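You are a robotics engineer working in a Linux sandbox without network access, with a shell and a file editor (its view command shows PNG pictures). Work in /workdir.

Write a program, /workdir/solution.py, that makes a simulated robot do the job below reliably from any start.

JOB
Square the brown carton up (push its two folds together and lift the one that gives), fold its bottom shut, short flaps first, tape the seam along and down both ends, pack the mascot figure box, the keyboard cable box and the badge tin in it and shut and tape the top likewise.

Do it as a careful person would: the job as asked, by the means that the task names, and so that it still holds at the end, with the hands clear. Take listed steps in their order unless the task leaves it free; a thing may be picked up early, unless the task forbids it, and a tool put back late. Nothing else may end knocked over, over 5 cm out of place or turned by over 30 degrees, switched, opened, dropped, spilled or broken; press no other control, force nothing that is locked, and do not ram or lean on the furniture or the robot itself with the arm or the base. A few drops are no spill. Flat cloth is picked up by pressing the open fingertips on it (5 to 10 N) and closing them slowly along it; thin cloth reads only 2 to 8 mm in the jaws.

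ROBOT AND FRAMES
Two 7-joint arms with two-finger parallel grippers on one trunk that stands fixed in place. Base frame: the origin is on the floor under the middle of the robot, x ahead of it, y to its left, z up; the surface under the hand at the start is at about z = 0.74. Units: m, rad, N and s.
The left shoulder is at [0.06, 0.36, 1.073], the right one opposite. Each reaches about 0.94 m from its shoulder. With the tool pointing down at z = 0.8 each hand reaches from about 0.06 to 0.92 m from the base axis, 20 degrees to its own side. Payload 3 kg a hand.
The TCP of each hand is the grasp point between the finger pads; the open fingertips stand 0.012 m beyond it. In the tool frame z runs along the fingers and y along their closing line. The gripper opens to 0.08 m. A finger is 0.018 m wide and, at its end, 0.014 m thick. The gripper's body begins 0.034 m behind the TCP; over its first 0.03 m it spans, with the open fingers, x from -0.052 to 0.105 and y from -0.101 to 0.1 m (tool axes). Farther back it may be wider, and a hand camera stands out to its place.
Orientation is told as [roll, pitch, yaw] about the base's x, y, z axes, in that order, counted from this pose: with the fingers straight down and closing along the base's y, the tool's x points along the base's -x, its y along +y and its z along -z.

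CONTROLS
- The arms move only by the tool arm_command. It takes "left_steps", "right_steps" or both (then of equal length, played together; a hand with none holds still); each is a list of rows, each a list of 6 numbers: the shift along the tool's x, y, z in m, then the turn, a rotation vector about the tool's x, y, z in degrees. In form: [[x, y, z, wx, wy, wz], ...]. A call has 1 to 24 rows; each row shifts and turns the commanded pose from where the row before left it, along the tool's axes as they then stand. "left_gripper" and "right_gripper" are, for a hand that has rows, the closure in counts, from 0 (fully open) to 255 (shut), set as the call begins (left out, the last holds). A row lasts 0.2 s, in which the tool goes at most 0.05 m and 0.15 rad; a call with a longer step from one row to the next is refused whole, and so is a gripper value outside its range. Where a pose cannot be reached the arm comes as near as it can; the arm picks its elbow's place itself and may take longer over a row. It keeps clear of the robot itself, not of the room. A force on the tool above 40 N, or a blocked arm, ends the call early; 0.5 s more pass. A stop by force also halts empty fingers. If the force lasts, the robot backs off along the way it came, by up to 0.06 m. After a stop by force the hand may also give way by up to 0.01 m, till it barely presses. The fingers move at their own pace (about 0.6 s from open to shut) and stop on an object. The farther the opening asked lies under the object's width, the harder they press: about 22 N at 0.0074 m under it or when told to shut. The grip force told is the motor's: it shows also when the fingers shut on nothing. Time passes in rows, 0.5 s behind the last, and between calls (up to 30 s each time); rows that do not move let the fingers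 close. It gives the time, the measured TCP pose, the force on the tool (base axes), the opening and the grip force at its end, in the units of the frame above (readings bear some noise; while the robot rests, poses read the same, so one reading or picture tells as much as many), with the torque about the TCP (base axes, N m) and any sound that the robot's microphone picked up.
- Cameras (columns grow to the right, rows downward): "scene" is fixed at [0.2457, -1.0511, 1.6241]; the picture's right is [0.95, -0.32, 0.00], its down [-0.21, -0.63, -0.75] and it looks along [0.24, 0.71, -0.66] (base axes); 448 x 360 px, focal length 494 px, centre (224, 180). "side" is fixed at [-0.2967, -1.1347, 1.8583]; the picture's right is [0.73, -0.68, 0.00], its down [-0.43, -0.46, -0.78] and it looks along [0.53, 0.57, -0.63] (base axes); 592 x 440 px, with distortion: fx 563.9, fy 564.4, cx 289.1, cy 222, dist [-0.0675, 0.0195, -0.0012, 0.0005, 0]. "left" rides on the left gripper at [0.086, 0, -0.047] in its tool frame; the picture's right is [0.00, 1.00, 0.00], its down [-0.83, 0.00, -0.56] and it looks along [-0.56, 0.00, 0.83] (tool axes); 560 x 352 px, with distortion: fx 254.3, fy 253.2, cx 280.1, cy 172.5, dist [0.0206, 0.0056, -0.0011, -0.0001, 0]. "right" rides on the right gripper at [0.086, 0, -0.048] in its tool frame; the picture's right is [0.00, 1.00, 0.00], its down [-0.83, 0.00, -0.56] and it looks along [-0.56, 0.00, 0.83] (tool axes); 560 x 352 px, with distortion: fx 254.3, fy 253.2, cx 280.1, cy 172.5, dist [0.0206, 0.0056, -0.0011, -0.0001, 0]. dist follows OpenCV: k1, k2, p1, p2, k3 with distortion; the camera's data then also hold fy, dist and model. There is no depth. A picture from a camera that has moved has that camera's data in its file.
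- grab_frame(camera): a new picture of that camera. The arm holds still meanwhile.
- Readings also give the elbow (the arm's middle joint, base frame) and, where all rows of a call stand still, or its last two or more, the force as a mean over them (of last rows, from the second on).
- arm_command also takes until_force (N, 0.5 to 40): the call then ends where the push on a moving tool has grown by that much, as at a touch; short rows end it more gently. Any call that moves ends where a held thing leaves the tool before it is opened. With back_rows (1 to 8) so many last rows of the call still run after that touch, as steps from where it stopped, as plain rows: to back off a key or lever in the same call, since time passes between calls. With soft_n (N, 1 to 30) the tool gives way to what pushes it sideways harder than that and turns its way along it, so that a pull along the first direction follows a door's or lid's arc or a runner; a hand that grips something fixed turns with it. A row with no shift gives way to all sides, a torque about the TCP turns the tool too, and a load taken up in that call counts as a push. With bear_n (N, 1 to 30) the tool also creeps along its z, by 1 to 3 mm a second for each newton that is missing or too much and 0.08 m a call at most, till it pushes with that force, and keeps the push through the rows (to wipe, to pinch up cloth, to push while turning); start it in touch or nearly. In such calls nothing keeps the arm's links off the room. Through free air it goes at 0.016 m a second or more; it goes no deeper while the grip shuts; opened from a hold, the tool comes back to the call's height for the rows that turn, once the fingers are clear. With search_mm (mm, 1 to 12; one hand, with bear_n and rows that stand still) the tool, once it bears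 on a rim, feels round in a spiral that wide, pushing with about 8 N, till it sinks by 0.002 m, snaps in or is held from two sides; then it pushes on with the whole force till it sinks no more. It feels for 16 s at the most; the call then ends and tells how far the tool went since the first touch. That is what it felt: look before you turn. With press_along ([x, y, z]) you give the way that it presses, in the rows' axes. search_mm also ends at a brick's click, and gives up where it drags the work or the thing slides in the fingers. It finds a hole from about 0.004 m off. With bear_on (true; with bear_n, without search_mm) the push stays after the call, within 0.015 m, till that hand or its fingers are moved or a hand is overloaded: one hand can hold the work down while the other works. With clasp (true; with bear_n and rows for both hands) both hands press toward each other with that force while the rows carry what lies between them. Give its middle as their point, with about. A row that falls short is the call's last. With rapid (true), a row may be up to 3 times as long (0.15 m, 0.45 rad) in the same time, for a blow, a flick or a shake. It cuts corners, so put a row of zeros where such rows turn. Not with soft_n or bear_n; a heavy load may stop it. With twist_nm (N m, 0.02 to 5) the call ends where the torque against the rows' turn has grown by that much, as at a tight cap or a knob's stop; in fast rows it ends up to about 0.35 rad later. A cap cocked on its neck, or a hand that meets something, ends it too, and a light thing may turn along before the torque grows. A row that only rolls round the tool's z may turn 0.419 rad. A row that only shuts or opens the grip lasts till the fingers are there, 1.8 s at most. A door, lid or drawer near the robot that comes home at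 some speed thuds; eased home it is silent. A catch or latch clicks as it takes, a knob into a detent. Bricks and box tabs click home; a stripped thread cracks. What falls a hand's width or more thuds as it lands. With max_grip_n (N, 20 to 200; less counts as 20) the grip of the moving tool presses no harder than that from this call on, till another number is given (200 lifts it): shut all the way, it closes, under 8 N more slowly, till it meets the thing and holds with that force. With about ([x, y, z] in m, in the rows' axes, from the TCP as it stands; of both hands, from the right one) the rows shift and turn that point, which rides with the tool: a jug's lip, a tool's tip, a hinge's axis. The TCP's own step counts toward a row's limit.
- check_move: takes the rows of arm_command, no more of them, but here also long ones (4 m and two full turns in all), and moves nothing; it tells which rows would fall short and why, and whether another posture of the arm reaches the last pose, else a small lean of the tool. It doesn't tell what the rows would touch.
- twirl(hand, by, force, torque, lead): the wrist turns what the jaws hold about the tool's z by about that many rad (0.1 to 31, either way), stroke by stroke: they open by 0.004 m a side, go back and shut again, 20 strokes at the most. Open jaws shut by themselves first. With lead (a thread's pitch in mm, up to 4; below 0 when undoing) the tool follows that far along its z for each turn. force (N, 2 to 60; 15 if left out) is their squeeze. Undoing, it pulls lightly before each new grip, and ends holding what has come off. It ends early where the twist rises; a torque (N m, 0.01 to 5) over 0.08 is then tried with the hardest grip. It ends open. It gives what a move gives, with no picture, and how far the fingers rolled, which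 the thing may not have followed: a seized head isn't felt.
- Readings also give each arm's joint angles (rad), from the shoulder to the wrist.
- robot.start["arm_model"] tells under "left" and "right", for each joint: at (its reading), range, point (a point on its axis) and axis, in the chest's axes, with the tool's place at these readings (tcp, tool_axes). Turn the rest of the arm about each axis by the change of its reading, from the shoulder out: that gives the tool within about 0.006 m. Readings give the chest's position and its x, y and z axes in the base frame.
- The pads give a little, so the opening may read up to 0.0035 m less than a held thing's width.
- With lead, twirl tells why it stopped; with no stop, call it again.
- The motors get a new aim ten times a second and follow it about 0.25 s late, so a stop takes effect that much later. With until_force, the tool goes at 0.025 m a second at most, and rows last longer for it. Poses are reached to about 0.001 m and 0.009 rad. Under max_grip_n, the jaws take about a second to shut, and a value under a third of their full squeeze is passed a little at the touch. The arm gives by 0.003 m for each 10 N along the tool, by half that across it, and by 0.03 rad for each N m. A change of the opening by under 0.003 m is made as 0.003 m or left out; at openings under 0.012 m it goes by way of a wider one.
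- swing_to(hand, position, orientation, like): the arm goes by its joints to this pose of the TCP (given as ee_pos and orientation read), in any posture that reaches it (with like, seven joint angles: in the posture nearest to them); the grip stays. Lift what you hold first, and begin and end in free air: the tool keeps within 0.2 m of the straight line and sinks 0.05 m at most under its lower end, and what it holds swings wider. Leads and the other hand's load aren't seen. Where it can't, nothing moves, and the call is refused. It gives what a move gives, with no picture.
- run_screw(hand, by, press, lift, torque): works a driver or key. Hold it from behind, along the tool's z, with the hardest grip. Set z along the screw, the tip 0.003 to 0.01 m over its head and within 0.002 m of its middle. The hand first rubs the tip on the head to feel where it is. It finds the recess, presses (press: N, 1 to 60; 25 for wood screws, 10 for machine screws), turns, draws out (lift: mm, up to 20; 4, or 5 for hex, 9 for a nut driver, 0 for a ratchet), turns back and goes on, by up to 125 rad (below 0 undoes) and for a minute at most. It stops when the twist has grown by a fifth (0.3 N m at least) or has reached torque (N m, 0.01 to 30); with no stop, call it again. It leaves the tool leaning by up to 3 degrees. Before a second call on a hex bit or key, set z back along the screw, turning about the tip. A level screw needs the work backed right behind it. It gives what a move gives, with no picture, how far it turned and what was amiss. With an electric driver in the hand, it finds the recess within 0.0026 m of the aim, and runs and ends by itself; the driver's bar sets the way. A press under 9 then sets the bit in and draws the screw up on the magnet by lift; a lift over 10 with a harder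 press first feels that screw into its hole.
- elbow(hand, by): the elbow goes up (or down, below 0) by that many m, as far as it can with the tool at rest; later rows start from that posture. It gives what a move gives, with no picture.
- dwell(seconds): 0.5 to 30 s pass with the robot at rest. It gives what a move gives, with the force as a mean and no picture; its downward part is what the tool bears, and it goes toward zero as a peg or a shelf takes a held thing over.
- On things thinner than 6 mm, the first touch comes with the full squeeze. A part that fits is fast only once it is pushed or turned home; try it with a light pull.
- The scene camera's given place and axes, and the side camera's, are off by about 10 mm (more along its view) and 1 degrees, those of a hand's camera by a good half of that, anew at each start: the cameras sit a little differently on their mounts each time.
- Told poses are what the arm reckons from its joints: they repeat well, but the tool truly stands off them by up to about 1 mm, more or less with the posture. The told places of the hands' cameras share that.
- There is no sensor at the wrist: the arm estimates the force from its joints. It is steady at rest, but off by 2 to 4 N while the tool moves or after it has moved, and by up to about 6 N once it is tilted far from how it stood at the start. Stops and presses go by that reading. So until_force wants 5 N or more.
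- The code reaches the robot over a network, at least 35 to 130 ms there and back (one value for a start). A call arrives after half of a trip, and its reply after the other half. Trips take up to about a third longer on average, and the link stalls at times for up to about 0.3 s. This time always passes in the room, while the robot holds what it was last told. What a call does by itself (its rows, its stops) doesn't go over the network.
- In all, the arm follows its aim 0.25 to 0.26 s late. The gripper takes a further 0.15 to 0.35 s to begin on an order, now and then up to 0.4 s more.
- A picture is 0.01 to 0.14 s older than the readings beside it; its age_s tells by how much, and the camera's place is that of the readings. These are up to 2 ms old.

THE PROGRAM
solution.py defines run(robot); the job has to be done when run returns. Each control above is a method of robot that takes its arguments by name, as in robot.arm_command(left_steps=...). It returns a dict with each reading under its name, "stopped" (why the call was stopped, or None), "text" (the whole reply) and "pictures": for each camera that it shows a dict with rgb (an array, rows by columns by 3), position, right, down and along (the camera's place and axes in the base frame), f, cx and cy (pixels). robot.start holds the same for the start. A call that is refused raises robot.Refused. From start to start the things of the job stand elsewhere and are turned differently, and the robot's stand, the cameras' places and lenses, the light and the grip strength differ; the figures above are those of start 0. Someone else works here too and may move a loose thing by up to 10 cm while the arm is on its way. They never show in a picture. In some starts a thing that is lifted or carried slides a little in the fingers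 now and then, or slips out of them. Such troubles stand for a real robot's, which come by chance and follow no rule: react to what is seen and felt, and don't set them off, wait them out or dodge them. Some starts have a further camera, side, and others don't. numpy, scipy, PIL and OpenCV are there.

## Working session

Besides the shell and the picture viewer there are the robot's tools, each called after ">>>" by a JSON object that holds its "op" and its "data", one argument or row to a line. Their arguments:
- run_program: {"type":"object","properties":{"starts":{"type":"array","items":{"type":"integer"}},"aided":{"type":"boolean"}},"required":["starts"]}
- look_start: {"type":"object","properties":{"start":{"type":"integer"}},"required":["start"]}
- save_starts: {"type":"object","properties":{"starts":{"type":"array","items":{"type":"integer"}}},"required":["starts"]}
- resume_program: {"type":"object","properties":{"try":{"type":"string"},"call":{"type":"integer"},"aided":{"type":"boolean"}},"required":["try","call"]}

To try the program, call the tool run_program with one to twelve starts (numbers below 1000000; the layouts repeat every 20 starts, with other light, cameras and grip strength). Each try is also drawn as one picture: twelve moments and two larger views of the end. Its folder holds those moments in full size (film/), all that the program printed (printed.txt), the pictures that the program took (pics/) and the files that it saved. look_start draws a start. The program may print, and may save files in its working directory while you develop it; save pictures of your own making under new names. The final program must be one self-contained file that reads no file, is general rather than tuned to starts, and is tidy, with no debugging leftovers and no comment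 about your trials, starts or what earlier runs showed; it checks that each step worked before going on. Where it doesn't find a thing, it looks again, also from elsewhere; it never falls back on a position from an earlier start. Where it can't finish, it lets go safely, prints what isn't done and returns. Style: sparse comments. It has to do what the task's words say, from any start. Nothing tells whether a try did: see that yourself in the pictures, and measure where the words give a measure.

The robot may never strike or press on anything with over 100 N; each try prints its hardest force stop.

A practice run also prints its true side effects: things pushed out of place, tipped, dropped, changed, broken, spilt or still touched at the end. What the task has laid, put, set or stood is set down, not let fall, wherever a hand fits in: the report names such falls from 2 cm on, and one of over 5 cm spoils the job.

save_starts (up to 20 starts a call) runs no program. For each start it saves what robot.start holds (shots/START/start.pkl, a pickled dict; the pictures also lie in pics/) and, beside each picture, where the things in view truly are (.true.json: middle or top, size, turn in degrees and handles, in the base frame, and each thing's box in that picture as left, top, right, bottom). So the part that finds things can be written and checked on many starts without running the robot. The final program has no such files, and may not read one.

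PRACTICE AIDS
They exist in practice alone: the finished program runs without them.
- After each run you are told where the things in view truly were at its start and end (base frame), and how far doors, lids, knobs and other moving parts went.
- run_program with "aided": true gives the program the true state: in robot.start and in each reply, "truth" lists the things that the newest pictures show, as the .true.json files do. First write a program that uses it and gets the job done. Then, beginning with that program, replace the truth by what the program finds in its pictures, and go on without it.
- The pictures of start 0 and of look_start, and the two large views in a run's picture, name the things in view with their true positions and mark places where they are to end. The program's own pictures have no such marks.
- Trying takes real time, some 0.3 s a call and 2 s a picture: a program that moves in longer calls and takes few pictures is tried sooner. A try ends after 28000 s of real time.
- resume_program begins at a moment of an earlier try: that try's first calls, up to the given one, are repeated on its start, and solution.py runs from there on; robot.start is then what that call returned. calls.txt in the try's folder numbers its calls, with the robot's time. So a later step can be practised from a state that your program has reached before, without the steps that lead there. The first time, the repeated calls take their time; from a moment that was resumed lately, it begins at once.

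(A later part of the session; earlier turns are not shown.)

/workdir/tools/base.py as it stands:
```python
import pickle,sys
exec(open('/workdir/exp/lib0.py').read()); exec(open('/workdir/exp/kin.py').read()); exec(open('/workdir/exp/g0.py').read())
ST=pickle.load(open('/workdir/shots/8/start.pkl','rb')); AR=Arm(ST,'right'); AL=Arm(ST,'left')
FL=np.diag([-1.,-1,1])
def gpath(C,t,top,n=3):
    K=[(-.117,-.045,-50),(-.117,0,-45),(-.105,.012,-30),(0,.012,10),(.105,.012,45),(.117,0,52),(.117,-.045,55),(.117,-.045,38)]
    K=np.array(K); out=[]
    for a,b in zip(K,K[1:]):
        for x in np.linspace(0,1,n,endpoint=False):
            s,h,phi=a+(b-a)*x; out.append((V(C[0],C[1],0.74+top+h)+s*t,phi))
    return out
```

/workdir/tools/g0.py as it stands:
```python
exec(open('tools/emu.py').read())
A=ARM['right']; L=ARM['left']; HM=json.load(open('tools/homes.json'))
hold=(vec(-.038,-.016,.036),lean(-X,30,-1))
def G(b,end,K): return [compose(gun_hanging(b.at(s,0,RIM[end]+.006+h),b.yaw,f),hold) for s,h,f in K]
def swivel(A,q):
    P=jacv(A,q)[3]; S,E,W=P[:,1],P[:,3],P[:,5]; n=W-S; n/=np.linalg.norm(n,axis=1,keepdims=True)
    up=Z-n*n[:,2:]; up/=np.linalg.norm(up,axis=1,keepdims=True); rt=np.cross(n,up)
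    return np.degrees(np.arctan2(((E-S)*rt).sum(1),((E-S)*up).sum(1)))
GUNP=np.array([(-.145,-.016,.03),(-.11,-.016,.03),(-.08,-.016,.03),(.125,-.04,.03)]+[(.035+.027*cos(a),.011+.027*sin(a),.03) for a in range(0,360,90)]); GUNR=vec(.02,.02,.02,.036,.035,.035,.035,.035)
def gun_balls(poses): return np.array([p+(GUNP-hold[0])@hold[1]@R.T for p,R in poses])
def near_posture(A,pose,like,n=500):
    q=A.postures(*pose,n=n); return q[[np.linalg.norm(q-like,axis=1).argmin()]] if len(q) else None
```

```bash
cd /workdir && wc -l src/*.py && cat mkm.sh && ls
```

```text
  207 src/base.py
   85 src/dev.py
  248 src/shapes.py
  172 src/sight.py
  714 src/steps.py
   11 src/sv.py
  261 src/view.py
 1698 total
#!/bin/bash
cd /workdir && ./mk.sh src/base.py src/shapes.py src/view.py src/sight.py src/steps.py src/dev.py && { [ -z "$1" ] || tools/res.sh "$@"; }
__pycache__
exp
mk.sh
mkm.sh
pics
runs
shots
solution.py
src
start0
tools
v
```

```bash
cd /workdir && cat src/base.py src/dev.py
```

```text
"""Squares a flat carton up, shuts and tapes its bottom, packs three things, shuts and tapes its top."""
from functools import partial

import cv2
import numpy as np
from scipy.optimize import least_squares
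from scipy.spatial.transform import Rotation

X, Y, Z = np.eye(3)
HANDS = ('left', 'right')
SIDE = {'left': 1, 'right': -1}
DOWN = np.diag([-1.0, 1.0, -1.0])
TIP = 0.012
OPEN, SHUT = 0, 255
SHOULDER = {h: np.array([0.06, 0.36 * s, 1.073]) for h, s in SIDE.items()}
TABLE, CLEAR = 0.74, 1.08


class Trouble(Exception):
    pass


# ---------------------------------------------------------------- geometry

def vec(*values):
    return np.array(values, float)


def unit(v):
    return v / np.linalg.norm(v)


def cos(deg):
    return np.cos(np.radians(deg))


def sin(deg):
    return np.sin(np.radians(deg))


def rot(axis, deg):
    return Rotation.from_rotvec(unit(axis) * np.radians(deg)).as_matrix()


def heading(deg):
    return vec(cos(deg), sin(deg), 0)


def bearing(v):
    return np.degrees(np.arctan2(v[1], v[0]))


def wrap(deg, period=360):
    return (deg + period / 2) % period - period / 2


def frame(z, x=None, y=None):
    z = unit(z)
    x = unit(np.cross(y, z) if x is None else x - z * (x @ z))
    return np.column_stack([x, np.cross(z, x), z])


def down(yaw=0):
    return rot(Z, yaw) @ DOWN


def lean(toward, deg, camera=1):
    """Tool pointing down, its wrist leaning `toward`; the camera on that side (1) or opposite (-1)."""
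    return frame(-cos(deg) * Z - sin(deg) * toward, x=camera * (cos(deg) * toward - sin(deg) * Z))


def touching(point, normal, R):
    """Pose in which the fingertips' foremost edge lies on a surface."""
    return point - R @ vec(-0.009 * np.clip(8 * normal @ R[:, 0], -1, 1), 0, TIP), R


def shifted(pose, by):
    return pose[0] + by, pose[1]


def angle_between(a, b):
    return Rotation.from_matrix(a[1].T @ b[1]).magnitude()


def between(a, b, n):
    turn = Rotation.from_matrix(a[1].T @ b[1]).as_rotvec()
    return [(a[0] + (b[0] - a[0]) * k, a[1] @ Rotation.from_rotvec(turn * k).as_matrix())
            for k in np.arange(1, n + 1) / n]


def ramp(keys, steps):
    """Rows of numbers through the keys, no column changing by more than its step."""
    keys = np.array(keys, float)
    out = [keys[0]]
    for a, b in zip(keys, keys[1:]):
        n = max(1, int(np.ceil(np.max(np.abs(b - a) / steps))))
        out += [a + (b - a) * k / n for k in range(1, n + 1)]
    return out


def counts(opening):
    return int(round(255 * (1 - opening / 0.08)))


# ---------------------------------------------------------------- the arms

class Arms:
    def __init__(self, robot):
        self.robot = robot
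        self.now = robot.start
        self.heard = ''
        self.aim = {h: self.pose(h) for h in HANDS}

    def pose(self, hand):
        R = Rotation.from_euler('xyz', self.now[hand + '_orientation']).as_matrix() @ DOWN
        return vec(*self.now[hand + '_ee_pos']), R

    def force(self, hand):
        return vec(*self.now[hand + '_force'])

    def width(self, hand):
        return self.now[hand + '_width']

    def call(self, name, **args):
        try:
            reply = getattr(self.robot, name)(**args)
        except self.robot.Refused as refusal:
            raise Trouble(str(refusal)) from refusal
        if 'left_ee_pos' in reply:
            self.now = reply
        self.heard += str(reply.get('heard', ''))
        return reply

    def rows(self, start, poses):
        out = []
        for (p0, R0), (p1, R1) in zip([start] + poses, poses):
            turn = Rotation.from_matrix(R0.T @ R1).as_rotvec(degrees=True)
            out.append([float(v) for v in np.r_[R0.T @ (p1 - p0), turn]])
        return out

    def move(self, step=0.045, grip=None, must=True, left=None, right=None, **options):
        """Takes the hands together through their poses; tells whether they got to the end."""
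        goals = {h: g if isinstance(g, list) else [g] for h, g in zip(HANDS, (left, right)) if g is not None}
        paths = {h: [self.aim[h]] for h in goals}
        for k in range(max(map(len, goals.values()))):
            legs = {h: (paths[h][-1], g[min(k, len(g) - 1)]) for h, g in goals.items()}
            n = max(max(np.linalg.norm(b[0] - a[0]) / step, angle_between(a, b) / 0.14) for a, b in legs.values())
            for h, (a, b) in legs.items():
                paths[h] += between(a, b, max(1, int(np.ceil(n - 1e-6))))
        for i in range(1, len(next(iter(paths.values()))), 24):
            args = {h + '_steps': self.rows(p[i - 1], p[i:i + 24]) for h, p in paths.items()}
            args.update({h + '_gripper': g for h, g in (grip or {}).items()})
            reply = self.call('arm_command', **args, **options)
            why = reply['stopped'] or next((k for k in reply if 'out of reach' in k), None)
            for h, p in paths.items():
                self.aim[h] = self.pose(h) if why else p[i:i + 24][-1]
            if why and must:
                raise Trouble(why)
            if why:
                return False
        return True

    def play(self, moments, step=0.045, **options):
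        return self.move(step, **{h: [m[h] for m in moments] for h in moments[0]}, **options)

    def lag(self, hand):
        """How far what the hand touches keeps it from its aim."""
        return self.pose(hand)[0] - self.aim[hand][0]

    def rise(self, height, *hands):
        low = {h: (vec(*self.aim[h][0][:2], height), self.aim[h][1]) for h in hands or HANDS if self.aim[h][0][2] < height}
        if low:
            self.move(**low)

    def grip(self, **args):
        closure = {h: args.pop(h) for h in HANDS if h in args}
        self.move(grip=closure, **{h: [self.aim[h]] * 2 for h in closure}, **args)

    def pressed_apart(self, direction):
        return abs((self.lag('left') - self.lag('right')) @ direction)

    def holds(self, hand, width):
        return 0.45 * width < self.width(hand) < width + 0.006

    def swing(self, hand, pose, wrist=None):
        """Goes by the joints, so as to arrive with the elbow up and the wrist as asked or unwound."""
        toward = bearing(pose[0] - SHOULDER[hand])
        spin = wrap(SIDE[hand] * (bearing(-pose[1][:, 0]) - toward) + 45) - 45
        like = (-SIDE[hand] * np.radians(toward), 0.2, 0, 2.2, *(wrist or (0, 0.9, np.radians(spin))))
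        try:
            reply = self.call('swing_to', hand=hand, position=pose[0].tolist(), like=[float(v) for v in like],
                              orientation=Rotation.from_matrix(pose[1] @ DOWN).as_euler('xyz').tolist())
        except Trouble:
            note('REFUSED', hand)
            return self.move(**{hand: pose})
        self.aim[hand] = self.pose(hand) if reply['stopped'] else pose
        if reply['stopped']:
            raise Trouble(reply['stopped'])

    def travel(self, wrist=None, grip=None, **poses):
        """Up clear of everything, across and down to the poses."""
        self.rise(CLEAR, *poses)
        for h in sorted(poses, key=lambda h: SIDE[h] * (self.aim[h][0] - poses[h][0])[1]):
            above = vec(*poses[h][0][:2], max(poses[h][0][2], CLEAR)), poses[h][1]
            if np.linalg.norm(above[0] - self.aim[h][0]) > 0.04 or angle_between(above, self.aim[h]) > 0.2:
                self.swing(h, above, wrist)
        self.move(grip=grip, **poses)


# ================================================================ DEV ONLY
import json, pickle, base64, traceback
np.set_printoptions(precision=3, suppress=True, linewidth=170)
TRUTH, JOB = {}, []
_log, _rows, _notes, _looks = (open(f, 'w') for f in ('truth.jsonl', 'rows.jsonl', 'notes.txt', 'looks.jsonl'))
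def _take(o, name='', n=0, w=0):
    tr = o.get('truth')
    if isinstance(tr, dict): tr = tr.get('things', tr)
    for t in tr or []: TRUTH[t['name']] = dict(t, k=n)
    if name == 'grab_frame': _log.write(json.dumps({'k': n, 'things': tr, 'w': w}) + '\n'); _log.flush()
_call = Arms.call
def _dev_call(self, name, **args):
    q0 = {h: list(self.now[h + '_joint angles']) for h in HANDS}; t0 = self.now['t']
    self.n = getattr(self, 'n', 0) + 1
    o = _call(self, name, **args); _take(o, name, self.n, self.width(args['camera']) if 'camera' in args else 0)
    if name in ('arm_command', 'swing_to'):
        _rows.write(json.dumps([self.n, name, args, q0, {h: list(o[h + '_joint angles']) for h in HANDS}, o['t'] - t0, [str(v) for k, v in o.items() if 'reach' in k]]) + '\n'); _rows.flush()
        if any('reach' in k for k in o) or o['stopped'] and 'until_force' not in args: note('STOP', o['stopped'], [k + str(v) for k, v in o.items() if 'reach' in k])
        if any(k in str(o.get('heard', '')) for k in ('thud', 'crack')): note('HEARD', o['heard'])
    return o
Arms.call = _dev_call
def cart():
    s = ' '.join(f"{n[13:].replace(' flap','').replace(' bottom','B').replace(' top','T').replace(' wall','W')}={t['now']:.0f}" for n, t in sorted(TRUTH.items()) if 'now' in t and n.startswith('brown'))
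    c = TRUTH.get('brown carton', {})
    return f"C{c.get('centre')} {c.get('yaw')} {c.get('tilt')} {s}" if c else ''
def note(tag, *a):
    A = JOB[0].arms
    f = lambda x: f'({x.x:.3f},{x.y:.3f},{x.yaw:.0f})' if isinstance(x, Place) else f'{x:.3f}' if isinstance(x, (float, np.floating)) else str(x.round(1)) if isinstance(x, np.ndarray) else str(x)
    if tag in ('SPOT', 'LATE') and TRUTH: a = a + (true_error(a[0] if tag == 'SPOT' else None, a[tag == 'SPOT']),)
    if tag == 'HOLD' and TRUTH: a = (a[0], a[1] and np.r_[a[1][0], a[1][1] * 1000], 'true', true_hold(A))
    s = f"{getattr(A, 'n', 0)} {tag} " + ' '.join(map(f, a))
    _notes.write(f"{s} | t={A.now['t']:.0f} F{A.force('left').round()}{A.force('right').round()} {cart()} q" + ' '.join(str(vec(*A.now[h + '_joint angles']).round(1)) for h in HANDS) + '\n'); _notes.flush()
def true_box(up):
    c = TRUTH['brown carton']; a = heading(c['yaw']); n = np.cross(Z, a) * (1 if up == 'bottom' else -1)
    w = [TRUTH.get(f'brown carton {k} wall') for k in ('left', 'right', 'back')]
    al = max((x for x in w[:2] if x), key=lambda x: x['k'])['now']
    return Place(*(vec(*c['centre']) + 0.0767 * sin(al) * n + 0.075 * cos(al) * a)[:2], c['yaw'])
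def true_error(what, p):
    try:
        up = getattr(p, 'up', None)
        if up in RIM: t = true_box(up)
        elif up == 'flat':
            t = max((TRUTH.get(n, {'k': -1}) for n in ('brown carton inside', 'brown carton')), key=lambda t: t['k'])
            t = Place(*t['top'][:2], t['yaw']).moved(.075, .045) if 'top' in t else Place(*t['centre'][:2], t['yaw']).moved(.075)
        else:
            t = min((TRUTH[n] for n in ('red tape gun', *ITEMS) if n in TRUTH), key=lambda t: np.hypot(t['centre'][0] - p.x, t['centre'][1] - p.y))
            t = Place(*t['centre'][:2], t['yaw'])
        d = p.at() - t.at()
        return f'err {d @ p.u * 1000:.0f},{d @ p.v * 1000:.0f},{wrap(p.yaw - t.yaw, 180):.1f}'
    except Exception as e: return '?'
def true_hold(A):
    t = TRUTH['red tape gun']; p, R = A.pose('right'); H, R0 = on_handle(GUN_LEAN)
    c = R0 @ R.T @ (vec(*t['centre']) - p); want = vec(0, 0, .029) - H
    Q = Rotation.from_rotvec(np.cross(unit(want), unit(c))).as_rotvec(degrees=True)
    return vec(GUN_LEAN + Q[1], Q[2], (np.linalg.norm(want) - np.linalg.norm(c)) * 1000)
_spot, _moved = Job.spot, Job.moved_to
def _dump(kind, near, found, n0):
    P = lambda p: p and {k: np.asarray(v).tolist() for k, v in p.__dict__.items() if k not in ('u', 'v', 'spot')}
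    _looks.write(json.dumps([kind, n0, JOB[0].arms.n, P(near), P(found)]) + '\n'); _looks.flush(); return found
def spot(self, what, near, *a): n0 = self.arms.n; return _dump(what, near, _spot(self, what, near, *a), n0)
def moved_to(self, near, *a): n0 = self.arms.n; return _dump('late', near, _moved(self, near, *a), n0)
Job.spot, Job.moved_to = spot, moved_to
def freeze(x):
    if isinstance(x, Place): return ('PLACE', dict(x.__dict__))
    if isinstance(x, dict): return {k: freeze(v) for k, v in x.items() if k not in ('arms', 'views')}
    return type(x)(map(freeze, x)) if type(x) in (list, tuple) else x
def thaw(x):
    if type(x) is tuple and len(x) == 2 and isinstance(x[0], str) and x[0] == 'PLACE':
        p = Place(0, 0, 0); p.__dict__.update(x[1]); return p
    if isinstance(x, dict): return {k: thaw(v) for k, v in x.items()}
    return type(x)(map(thaw, x)) if type(x) in (list, tuple) else x
NAMES = 'survey square foldB tapeB flip masc keyb badg foldT tapeT park'.split()
def run(robot):
    J = Job(robot); JOB.append(J); A = J.arms; first, last = 0, len(NAMES)
    if 'RESUME' in globals():
        name, A.n, A.aim, job, truth = thaw(pickle.loads(base64.b64decode(RESUME)))
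        J.__dict__.update(job); TRUTH.update(truth); first = NAMES.index(name)
    else: _take(robot.start); A.n = 0
    if globals().get('UNTIL'): last = NAMES.index(UNTIL) + 1
    for tag, (name, step) in list(zip(NAMES, J.steps()))[first:last]:
        pickle.dump(freeze((tag, A.n, A.aim, J.__dict__, TRUTH)), open(f'state_{tag}.pkl', 'wb')); note('====', tag)
        if not J.attempt(name, step): return print('NOT DONE', tag)
    print('Done')
```

```bash
cd /workdir && cat src/shapes.py
```

```text
# ---------------------------------------------------------------- the things, and the hands' poses on them

HALF_LONG, HALF_WIDE, WALL, FLAP, BOARD = 0.105, 0.075, 0.101, 0.076, 0.0036
END, FACE = HALF_LONG + BOARD, HALF_WIDE + BOARD
HINGE = HALF_WIDE + BOARD / 2
RIM = {'bottom': 0.173, 'top': 0.099}
ITEMS = {'mascot figure box': (0.110, 0.052, 0.042), 'keyboard cable box': (0.100, 0.050, 0.032),
         'badge tin': (0.054, 0.054, 0.030)}
ITEM_COLOURS = dict(zip(ITEMS, ('purple', 'teal', 'red')))
TRAY = (0.150, 0.300, 0.006)
# in the frame of the lying tape gun: x toward its nose, z up from the table
ROLL, ROLLER, HANDLE = vec(0.035, 0.011, 0.03), vec(0.1415, -0.049, 0.029), vec(-0.038, -0.016, 0.036)
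GUN_LEAN, HANDLE_WIDTH, TAPING_YAW = 26, 0.022, 123


class Place:
    """A spot on the table with a heading u (v is to the left of u), and what is known of the thing there."""

    def __init__(self, x, y, yaw, **traits):
        self.x, self.y, self.yaw = x, y, yaw
        self.__dict__.update(traits)
        self.u, self.v = heading(yaw), heading(yaw + 90)
        self.spot = np.array([[x, y, yaw]], float)

    def at(self, u=0, v=0, z=0):
        return vec(self.x, self.y, TABLE + z) + u * self.u + v * self.v

    def moved(self, u=0, v=0, turn=0):
        return Place(*self.at(u, v)[:2], self.yaw + turn)

    def toward(self, other, k):
        return Place(self.x + k * (other.x - self.x), self.y + k * (other.y - self.y),
                     self.yaw + k * wrap(other.yaw - self.yaw))

    def gap(self, other, period=360):
        return np.hypot(self.x - other.x, self.y - other.y) + 0.002 * abs(wrap(self.yaw - other.yaw, period))


ORIGIN = Place(0, 0, 0)


CAMERA_AT = vec(0.086, 0, -0.0475)
CAMERA_AXES = np.column_stack([Y, unit(vec(-0.8264, 0, -0.563)), unit(vec(-0.563, 0, 0.8264))])


def viewing(eye, target, yaw):
    """Hand pose that puts its camera at eye, looking at target, the hand turned by yaw."""
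    along = unit(target - eye)
    right = heading(yaw + 90)
    right = unit(right - along * (right @ along))
    R = np.column_stack([right, np.cross(along, right), along]) @ CAMERA_AXES.T
    return eye - R @ CAMERA_AT, R


def on_flat(spot, height):
    """Both hands upright, either side of a spot whose heading runs from the left hand to the right."""
    return {h: touching(spot.at(-0.1 * s, 0, 2 * BOARD + height), Z, lean(-s * spot.u, 0)) for h, s in SIDE.items()}


def squeeze(flat, angle, rock, left_lean, right_lean, press):
    """Hands on the two folds of the carton, opened by angle and rocked onto its lower crease."""
    crease, u = flat.at(0.03, 0, 0.0033), flat.u
    press -= 0.0033 * min(1, angle / 60)
    left, right = lean(-u, left_lean), lean(u, right_lean)
    return {'left': (crease + 2 * HALF_LONG * (sin(rock) * Z - cos(rock) * u) + press * u
                     + left @ vec(0.009, 0, -0.011), left),
            'right': (crease + 2 * HALF_WIDE * (sin(angle - rock) * Z + cos(angle - rock) * u) - press * u
                      + right @ vec(0.009, 0, -0.0085), right)}


SQUEEZE = ((2, 0, 0, -12, 0.009), (12, 0, 0, -11, 0.009), (40, 0, 0, 0, 0.002), (60, 12, 5, 0, 0.001),
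           (90, 32, 12, 0, 0), (128, 54, 27, 10, 0), (133, 52, 38, 25, 0), (135, 45.6, 50, 45, 0.003))


def upend(place, height, turn, spread=0):
    """Hands on the fully squeezed carton, its middle over the place and turned toward standing."""
    angle, rock, left_lean, right_lean, press = SQUEEZE[-1]
    middle = sum(p for p, _ in squeeze(place, *SQUEEZE[-1]).values()) / 2
    ease = 250 * spread
    K = rot(-place.u, turn)
    hands = squeeze(place, angle, rock, left_lean - ease, right_lean - ease, press - spread)
    return {h: (place.at(z=height) + K @ (p - middle), K @ R) for h, (p, R) in hands.items()}


def over_near_flap(box, rim, above=0):
    return box.at(0, HINGE, rim + FLAP - 0.014 + above), lean(box.u, 0)


def on_short_flaps(box, rim, inward, height):
    """One open finger of each hand on a short flap."""
    hands = {}
    for h, s in SIDE.items():
        R = rot(box.v, 10 * s) @ frame(-Z, y=box.u)
        hands[h] = box.at(s * (0.107 - inward), 0, rim + height) - R @ vec(0, -s * 0.04, TIP), R
    return hands


def across_short_flaps(box, rim, height):
    return touching(box.at(0, 0.03, rim + height), Z, lean(box.v, 0))


def pinching_long_flap(box, rim, hand, angle, back=0):
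    """The left hand takes the far flap, the right hand the near one, each from its own end."""
    s = SIDE[hand]
    K = rot(box.u, -s * angle)
    return box.at(0, -s * HINGE, rim + 0.004) + K @ (0.062 * Z + s * (0.093 + back) * box.u), K @ lean(s * box.u, 72, -1)


def on_long_flaps(box, rim, angle, above=0):
    """Shut fingers of the left hand on the outer face of the far flap, of the right hand on the near one."""
    out = HINGE + 0.012 - 0.052 * sin(angle)
    return {h: touching(box.at(0.055 * s, -s * out, rim + 0.006 + 0.052 * cos(angle) + above), Z, lean(s * box.u, 22))
            for h, s in SIDE.items()}


def on_seam(box, rim, along, height):
    return touching(box.at(along, 0, rim + 0.006 + height), Z, lean(box.u, 13))


def at_walls(place, half, rim, slant, gap, height=0):
    """Open fingers against two opposite walls, half from the middle along the place's heading."""
    return {h: touching(place.at(s * (half + gap), 0, rim - 0.028 + height), s * place.u, lean(s * place.u, slant))
            for h, s in SIDE.items()}


def compose(a, b):
    return a[0] + a[1] @ b[0], a[1] @ b[1]


def on_handle(angle, slid=vec(0, 0, 0), sag=0):
    """Pose of the hand in the frame of the tape gun."""
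    return HANDLE + slid, rot(Z, -sag) @ lean(-X, angle, -1)


def gun_lying(gun, above=0):
    return gun.at(z=above), rot(Z, gun.yaw)


def rolling(box, along, height, tilt):
    """Pose of the tape gun with its roller over the seam's line and its handle tilted toward the travel."""
    R = rot(Z, box.yaw + 90) @ rot(X, tilt) @ rot(Y, 90)
    return box.at(along, 0, RIM[box.up] + 0.006 + height) - R @ ROLLER, R


def clasp(place, height, roll, left_gap, right_gap):
    """Fingertips on both end walls: the left pair turns the carton, the right tip is its pivot."""
    point, u = place.at(z=height), place.u
    pivot = lean(rot(Z, 8) @ -u, 77, -1)
    corner = vec(0.009, 0.008 * np.sign(pivot[:, 1] @ u), TIP)
    return {'left': touching(point + (END + left_gap) * u, u, rot(u, roll) @ lean(u, 77, -1)),
            'right': (point - (END + right_gap) * u - pivot @ corner, pivot)}


def on_item(item, slant, depth, yaw):
    toward = heading(yaw)
    return item.at(z=item.base + item.size[2] - depth) + (item.size[0] / 2 - 0.008) * toward * (slant > 0), lean(toward, slant)


def in_box(box, tilt, along, height):
    """The near flap passes between the hand and its camera."""
    return box.at(along, HINGE - 0.038, height), rot(-box.v, tilt) @ rot(box.u, 18) @ frame(-Z, y=box.u)


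# ---------------------------------------------------------------- room on the table

def lattice(low, high, step=0.02):
    axes = [np.linspace(a, b, 1 + int(np.ceil((b - a) / step))) for a, b in zip(low, high)]
    return np.stack(np.meshgrid(*axes), -1).reshape(-1, len(axes))


HAND_POINTS = np.vstack([lattice(*corners) for corners in (
    ((-0.009, -0.04, -0.034), (0.009, 0.04, TIP)), ((-0.022, -0.1, -0.034), (0.022, 0.1, -0.034)),
    ((-0.03, -0.1, -0.1), (0.03, 0.1, -0.046)),
    ((-0.052, -0.017, -0.08), (-0.04, 0.017, -0.042)), ((0.072, -0.02, -0.075), (0.108, 0.02, -0.042)),
    ((-0.04, -0.04, -0.3), (0.04, 0.04, -0.11)))])


def hand_points(*poses):
    poses = [q for pose in poses for q in (pose.values() if isinstance(pose, dict) else [pose])]
    return np.vstack([p + HAND_POINTS @ R.T for p, R in poses])


def outline(half_u, half_v):
    points = lattice((-half_u, -half_v, TABLE + 0.003), (half_u, half_v, TABLE + 0.003))
    return points[(np.abs(points[:, :2]) > vec(half_u, half_v) - 0.001).any(1)]


def underside(*clouds):
    points = np.vstack(clouds)
    points = points[np.argsort(points[:, 2])]
    return points[np.unique(np.round(points[:, :2] / 0.012), axis=0, return_index=True)[1]]


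def solid(place, size, base=0, radius=0, tilt=0):
    R = np.column_stack([place.u, place.v, Z]) @ rot(X, tilt)
    return place.at(z=base) + R[:, 2] * size[2] / 2, R, vec(*size) / 2 - vec(radius, radius, 0), radius


def gun_solids(gun):
    return [solid(gun.moved(-0.088, -0.016), (0.13, 0.02, 0.044)), solid(gun.moved(*ROLL[:2]), (0.108, 0.108, 0.055), radius=0.054),
            solid(gun.moved(0.11, -0.035), (0.09, 0.055, 0.056))]


def leaflet_solid(foot):
    return solid(foot.moved(0, 0.002), (0.42, 0.004, 0.285), tilt=-20)


def item_solid(name, item):
    return solid(item, item.size, item.base, item.size[0] / 2 if 'tin' in name else 0)


def distance(points, solids):
    least = np.full(points.shape[:-1], 1.0, np.float32)
    for centre, R, half, radius in solids:
        q = np.abs((points - centre.astype(np.float32)) @ R.astype(np.float32)) - half.astype(np.float32)
        side = np.hypot(np.maximum(q[..., 0], 0), np.maximum(q[..., 1], 0)) + np.minimum(q[..., :2].max(-1), 0) - radius
        least = np.minimum(least, np.hypot(np.maximum(side, 0), np.maximum(q[..., 2], 0))
                           + np.minimum(np.maximum(side, q[..., 2]), 0))
    return least


def spread(points, spots):
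    """Points given about the origin, as they lie at each spot (x, y, yaw)."""
    c, s = cos(spots[:, 2:]), sin(spots[:, 2:])
    x, y, z = points.T
    return np.stack(np.broadcast_arrays(spots[:, :1] + c * x - s * y, spots[:, 1:2] + s * x + c * y, z), -1)


def room(shape, spots, solids):
    parts = np.array_split(spots, 1 + len(spots) // 200)
    return np.concatenate([distance(spread(shape, part).astype(np.float32), solids).min(1) for part in parts])


def leeway(moments, spots=ORIGIN.spot):
    """How far the wrists stay from being too near to, or too far from, their shoulders."""
    spans = []
    for h, (p, R) in [hand for moment in moments for hand in moment.items()]:
        tcp, wrist = spread(np.array([p, p - 0.207 * R[:, 2]]), spots).transpose(1, 0, 2)
        axis, arm = (tcp - wrist) / 0.207, wrist - SHOULDER[h]
        spans.append(np.hypot((arm * axis).sum(1), np.linalg.norm(np.cross(arm, axis), axis=1) - 0.088))
    return np.minimum(np.min(spans, 0) - 0.24, 0.7 - np.max(spans, 0))


def in_reach(moments, spots):
    margins = leeway(moments, spots)
    return spots[margins >= min(0, margins.max())]
```

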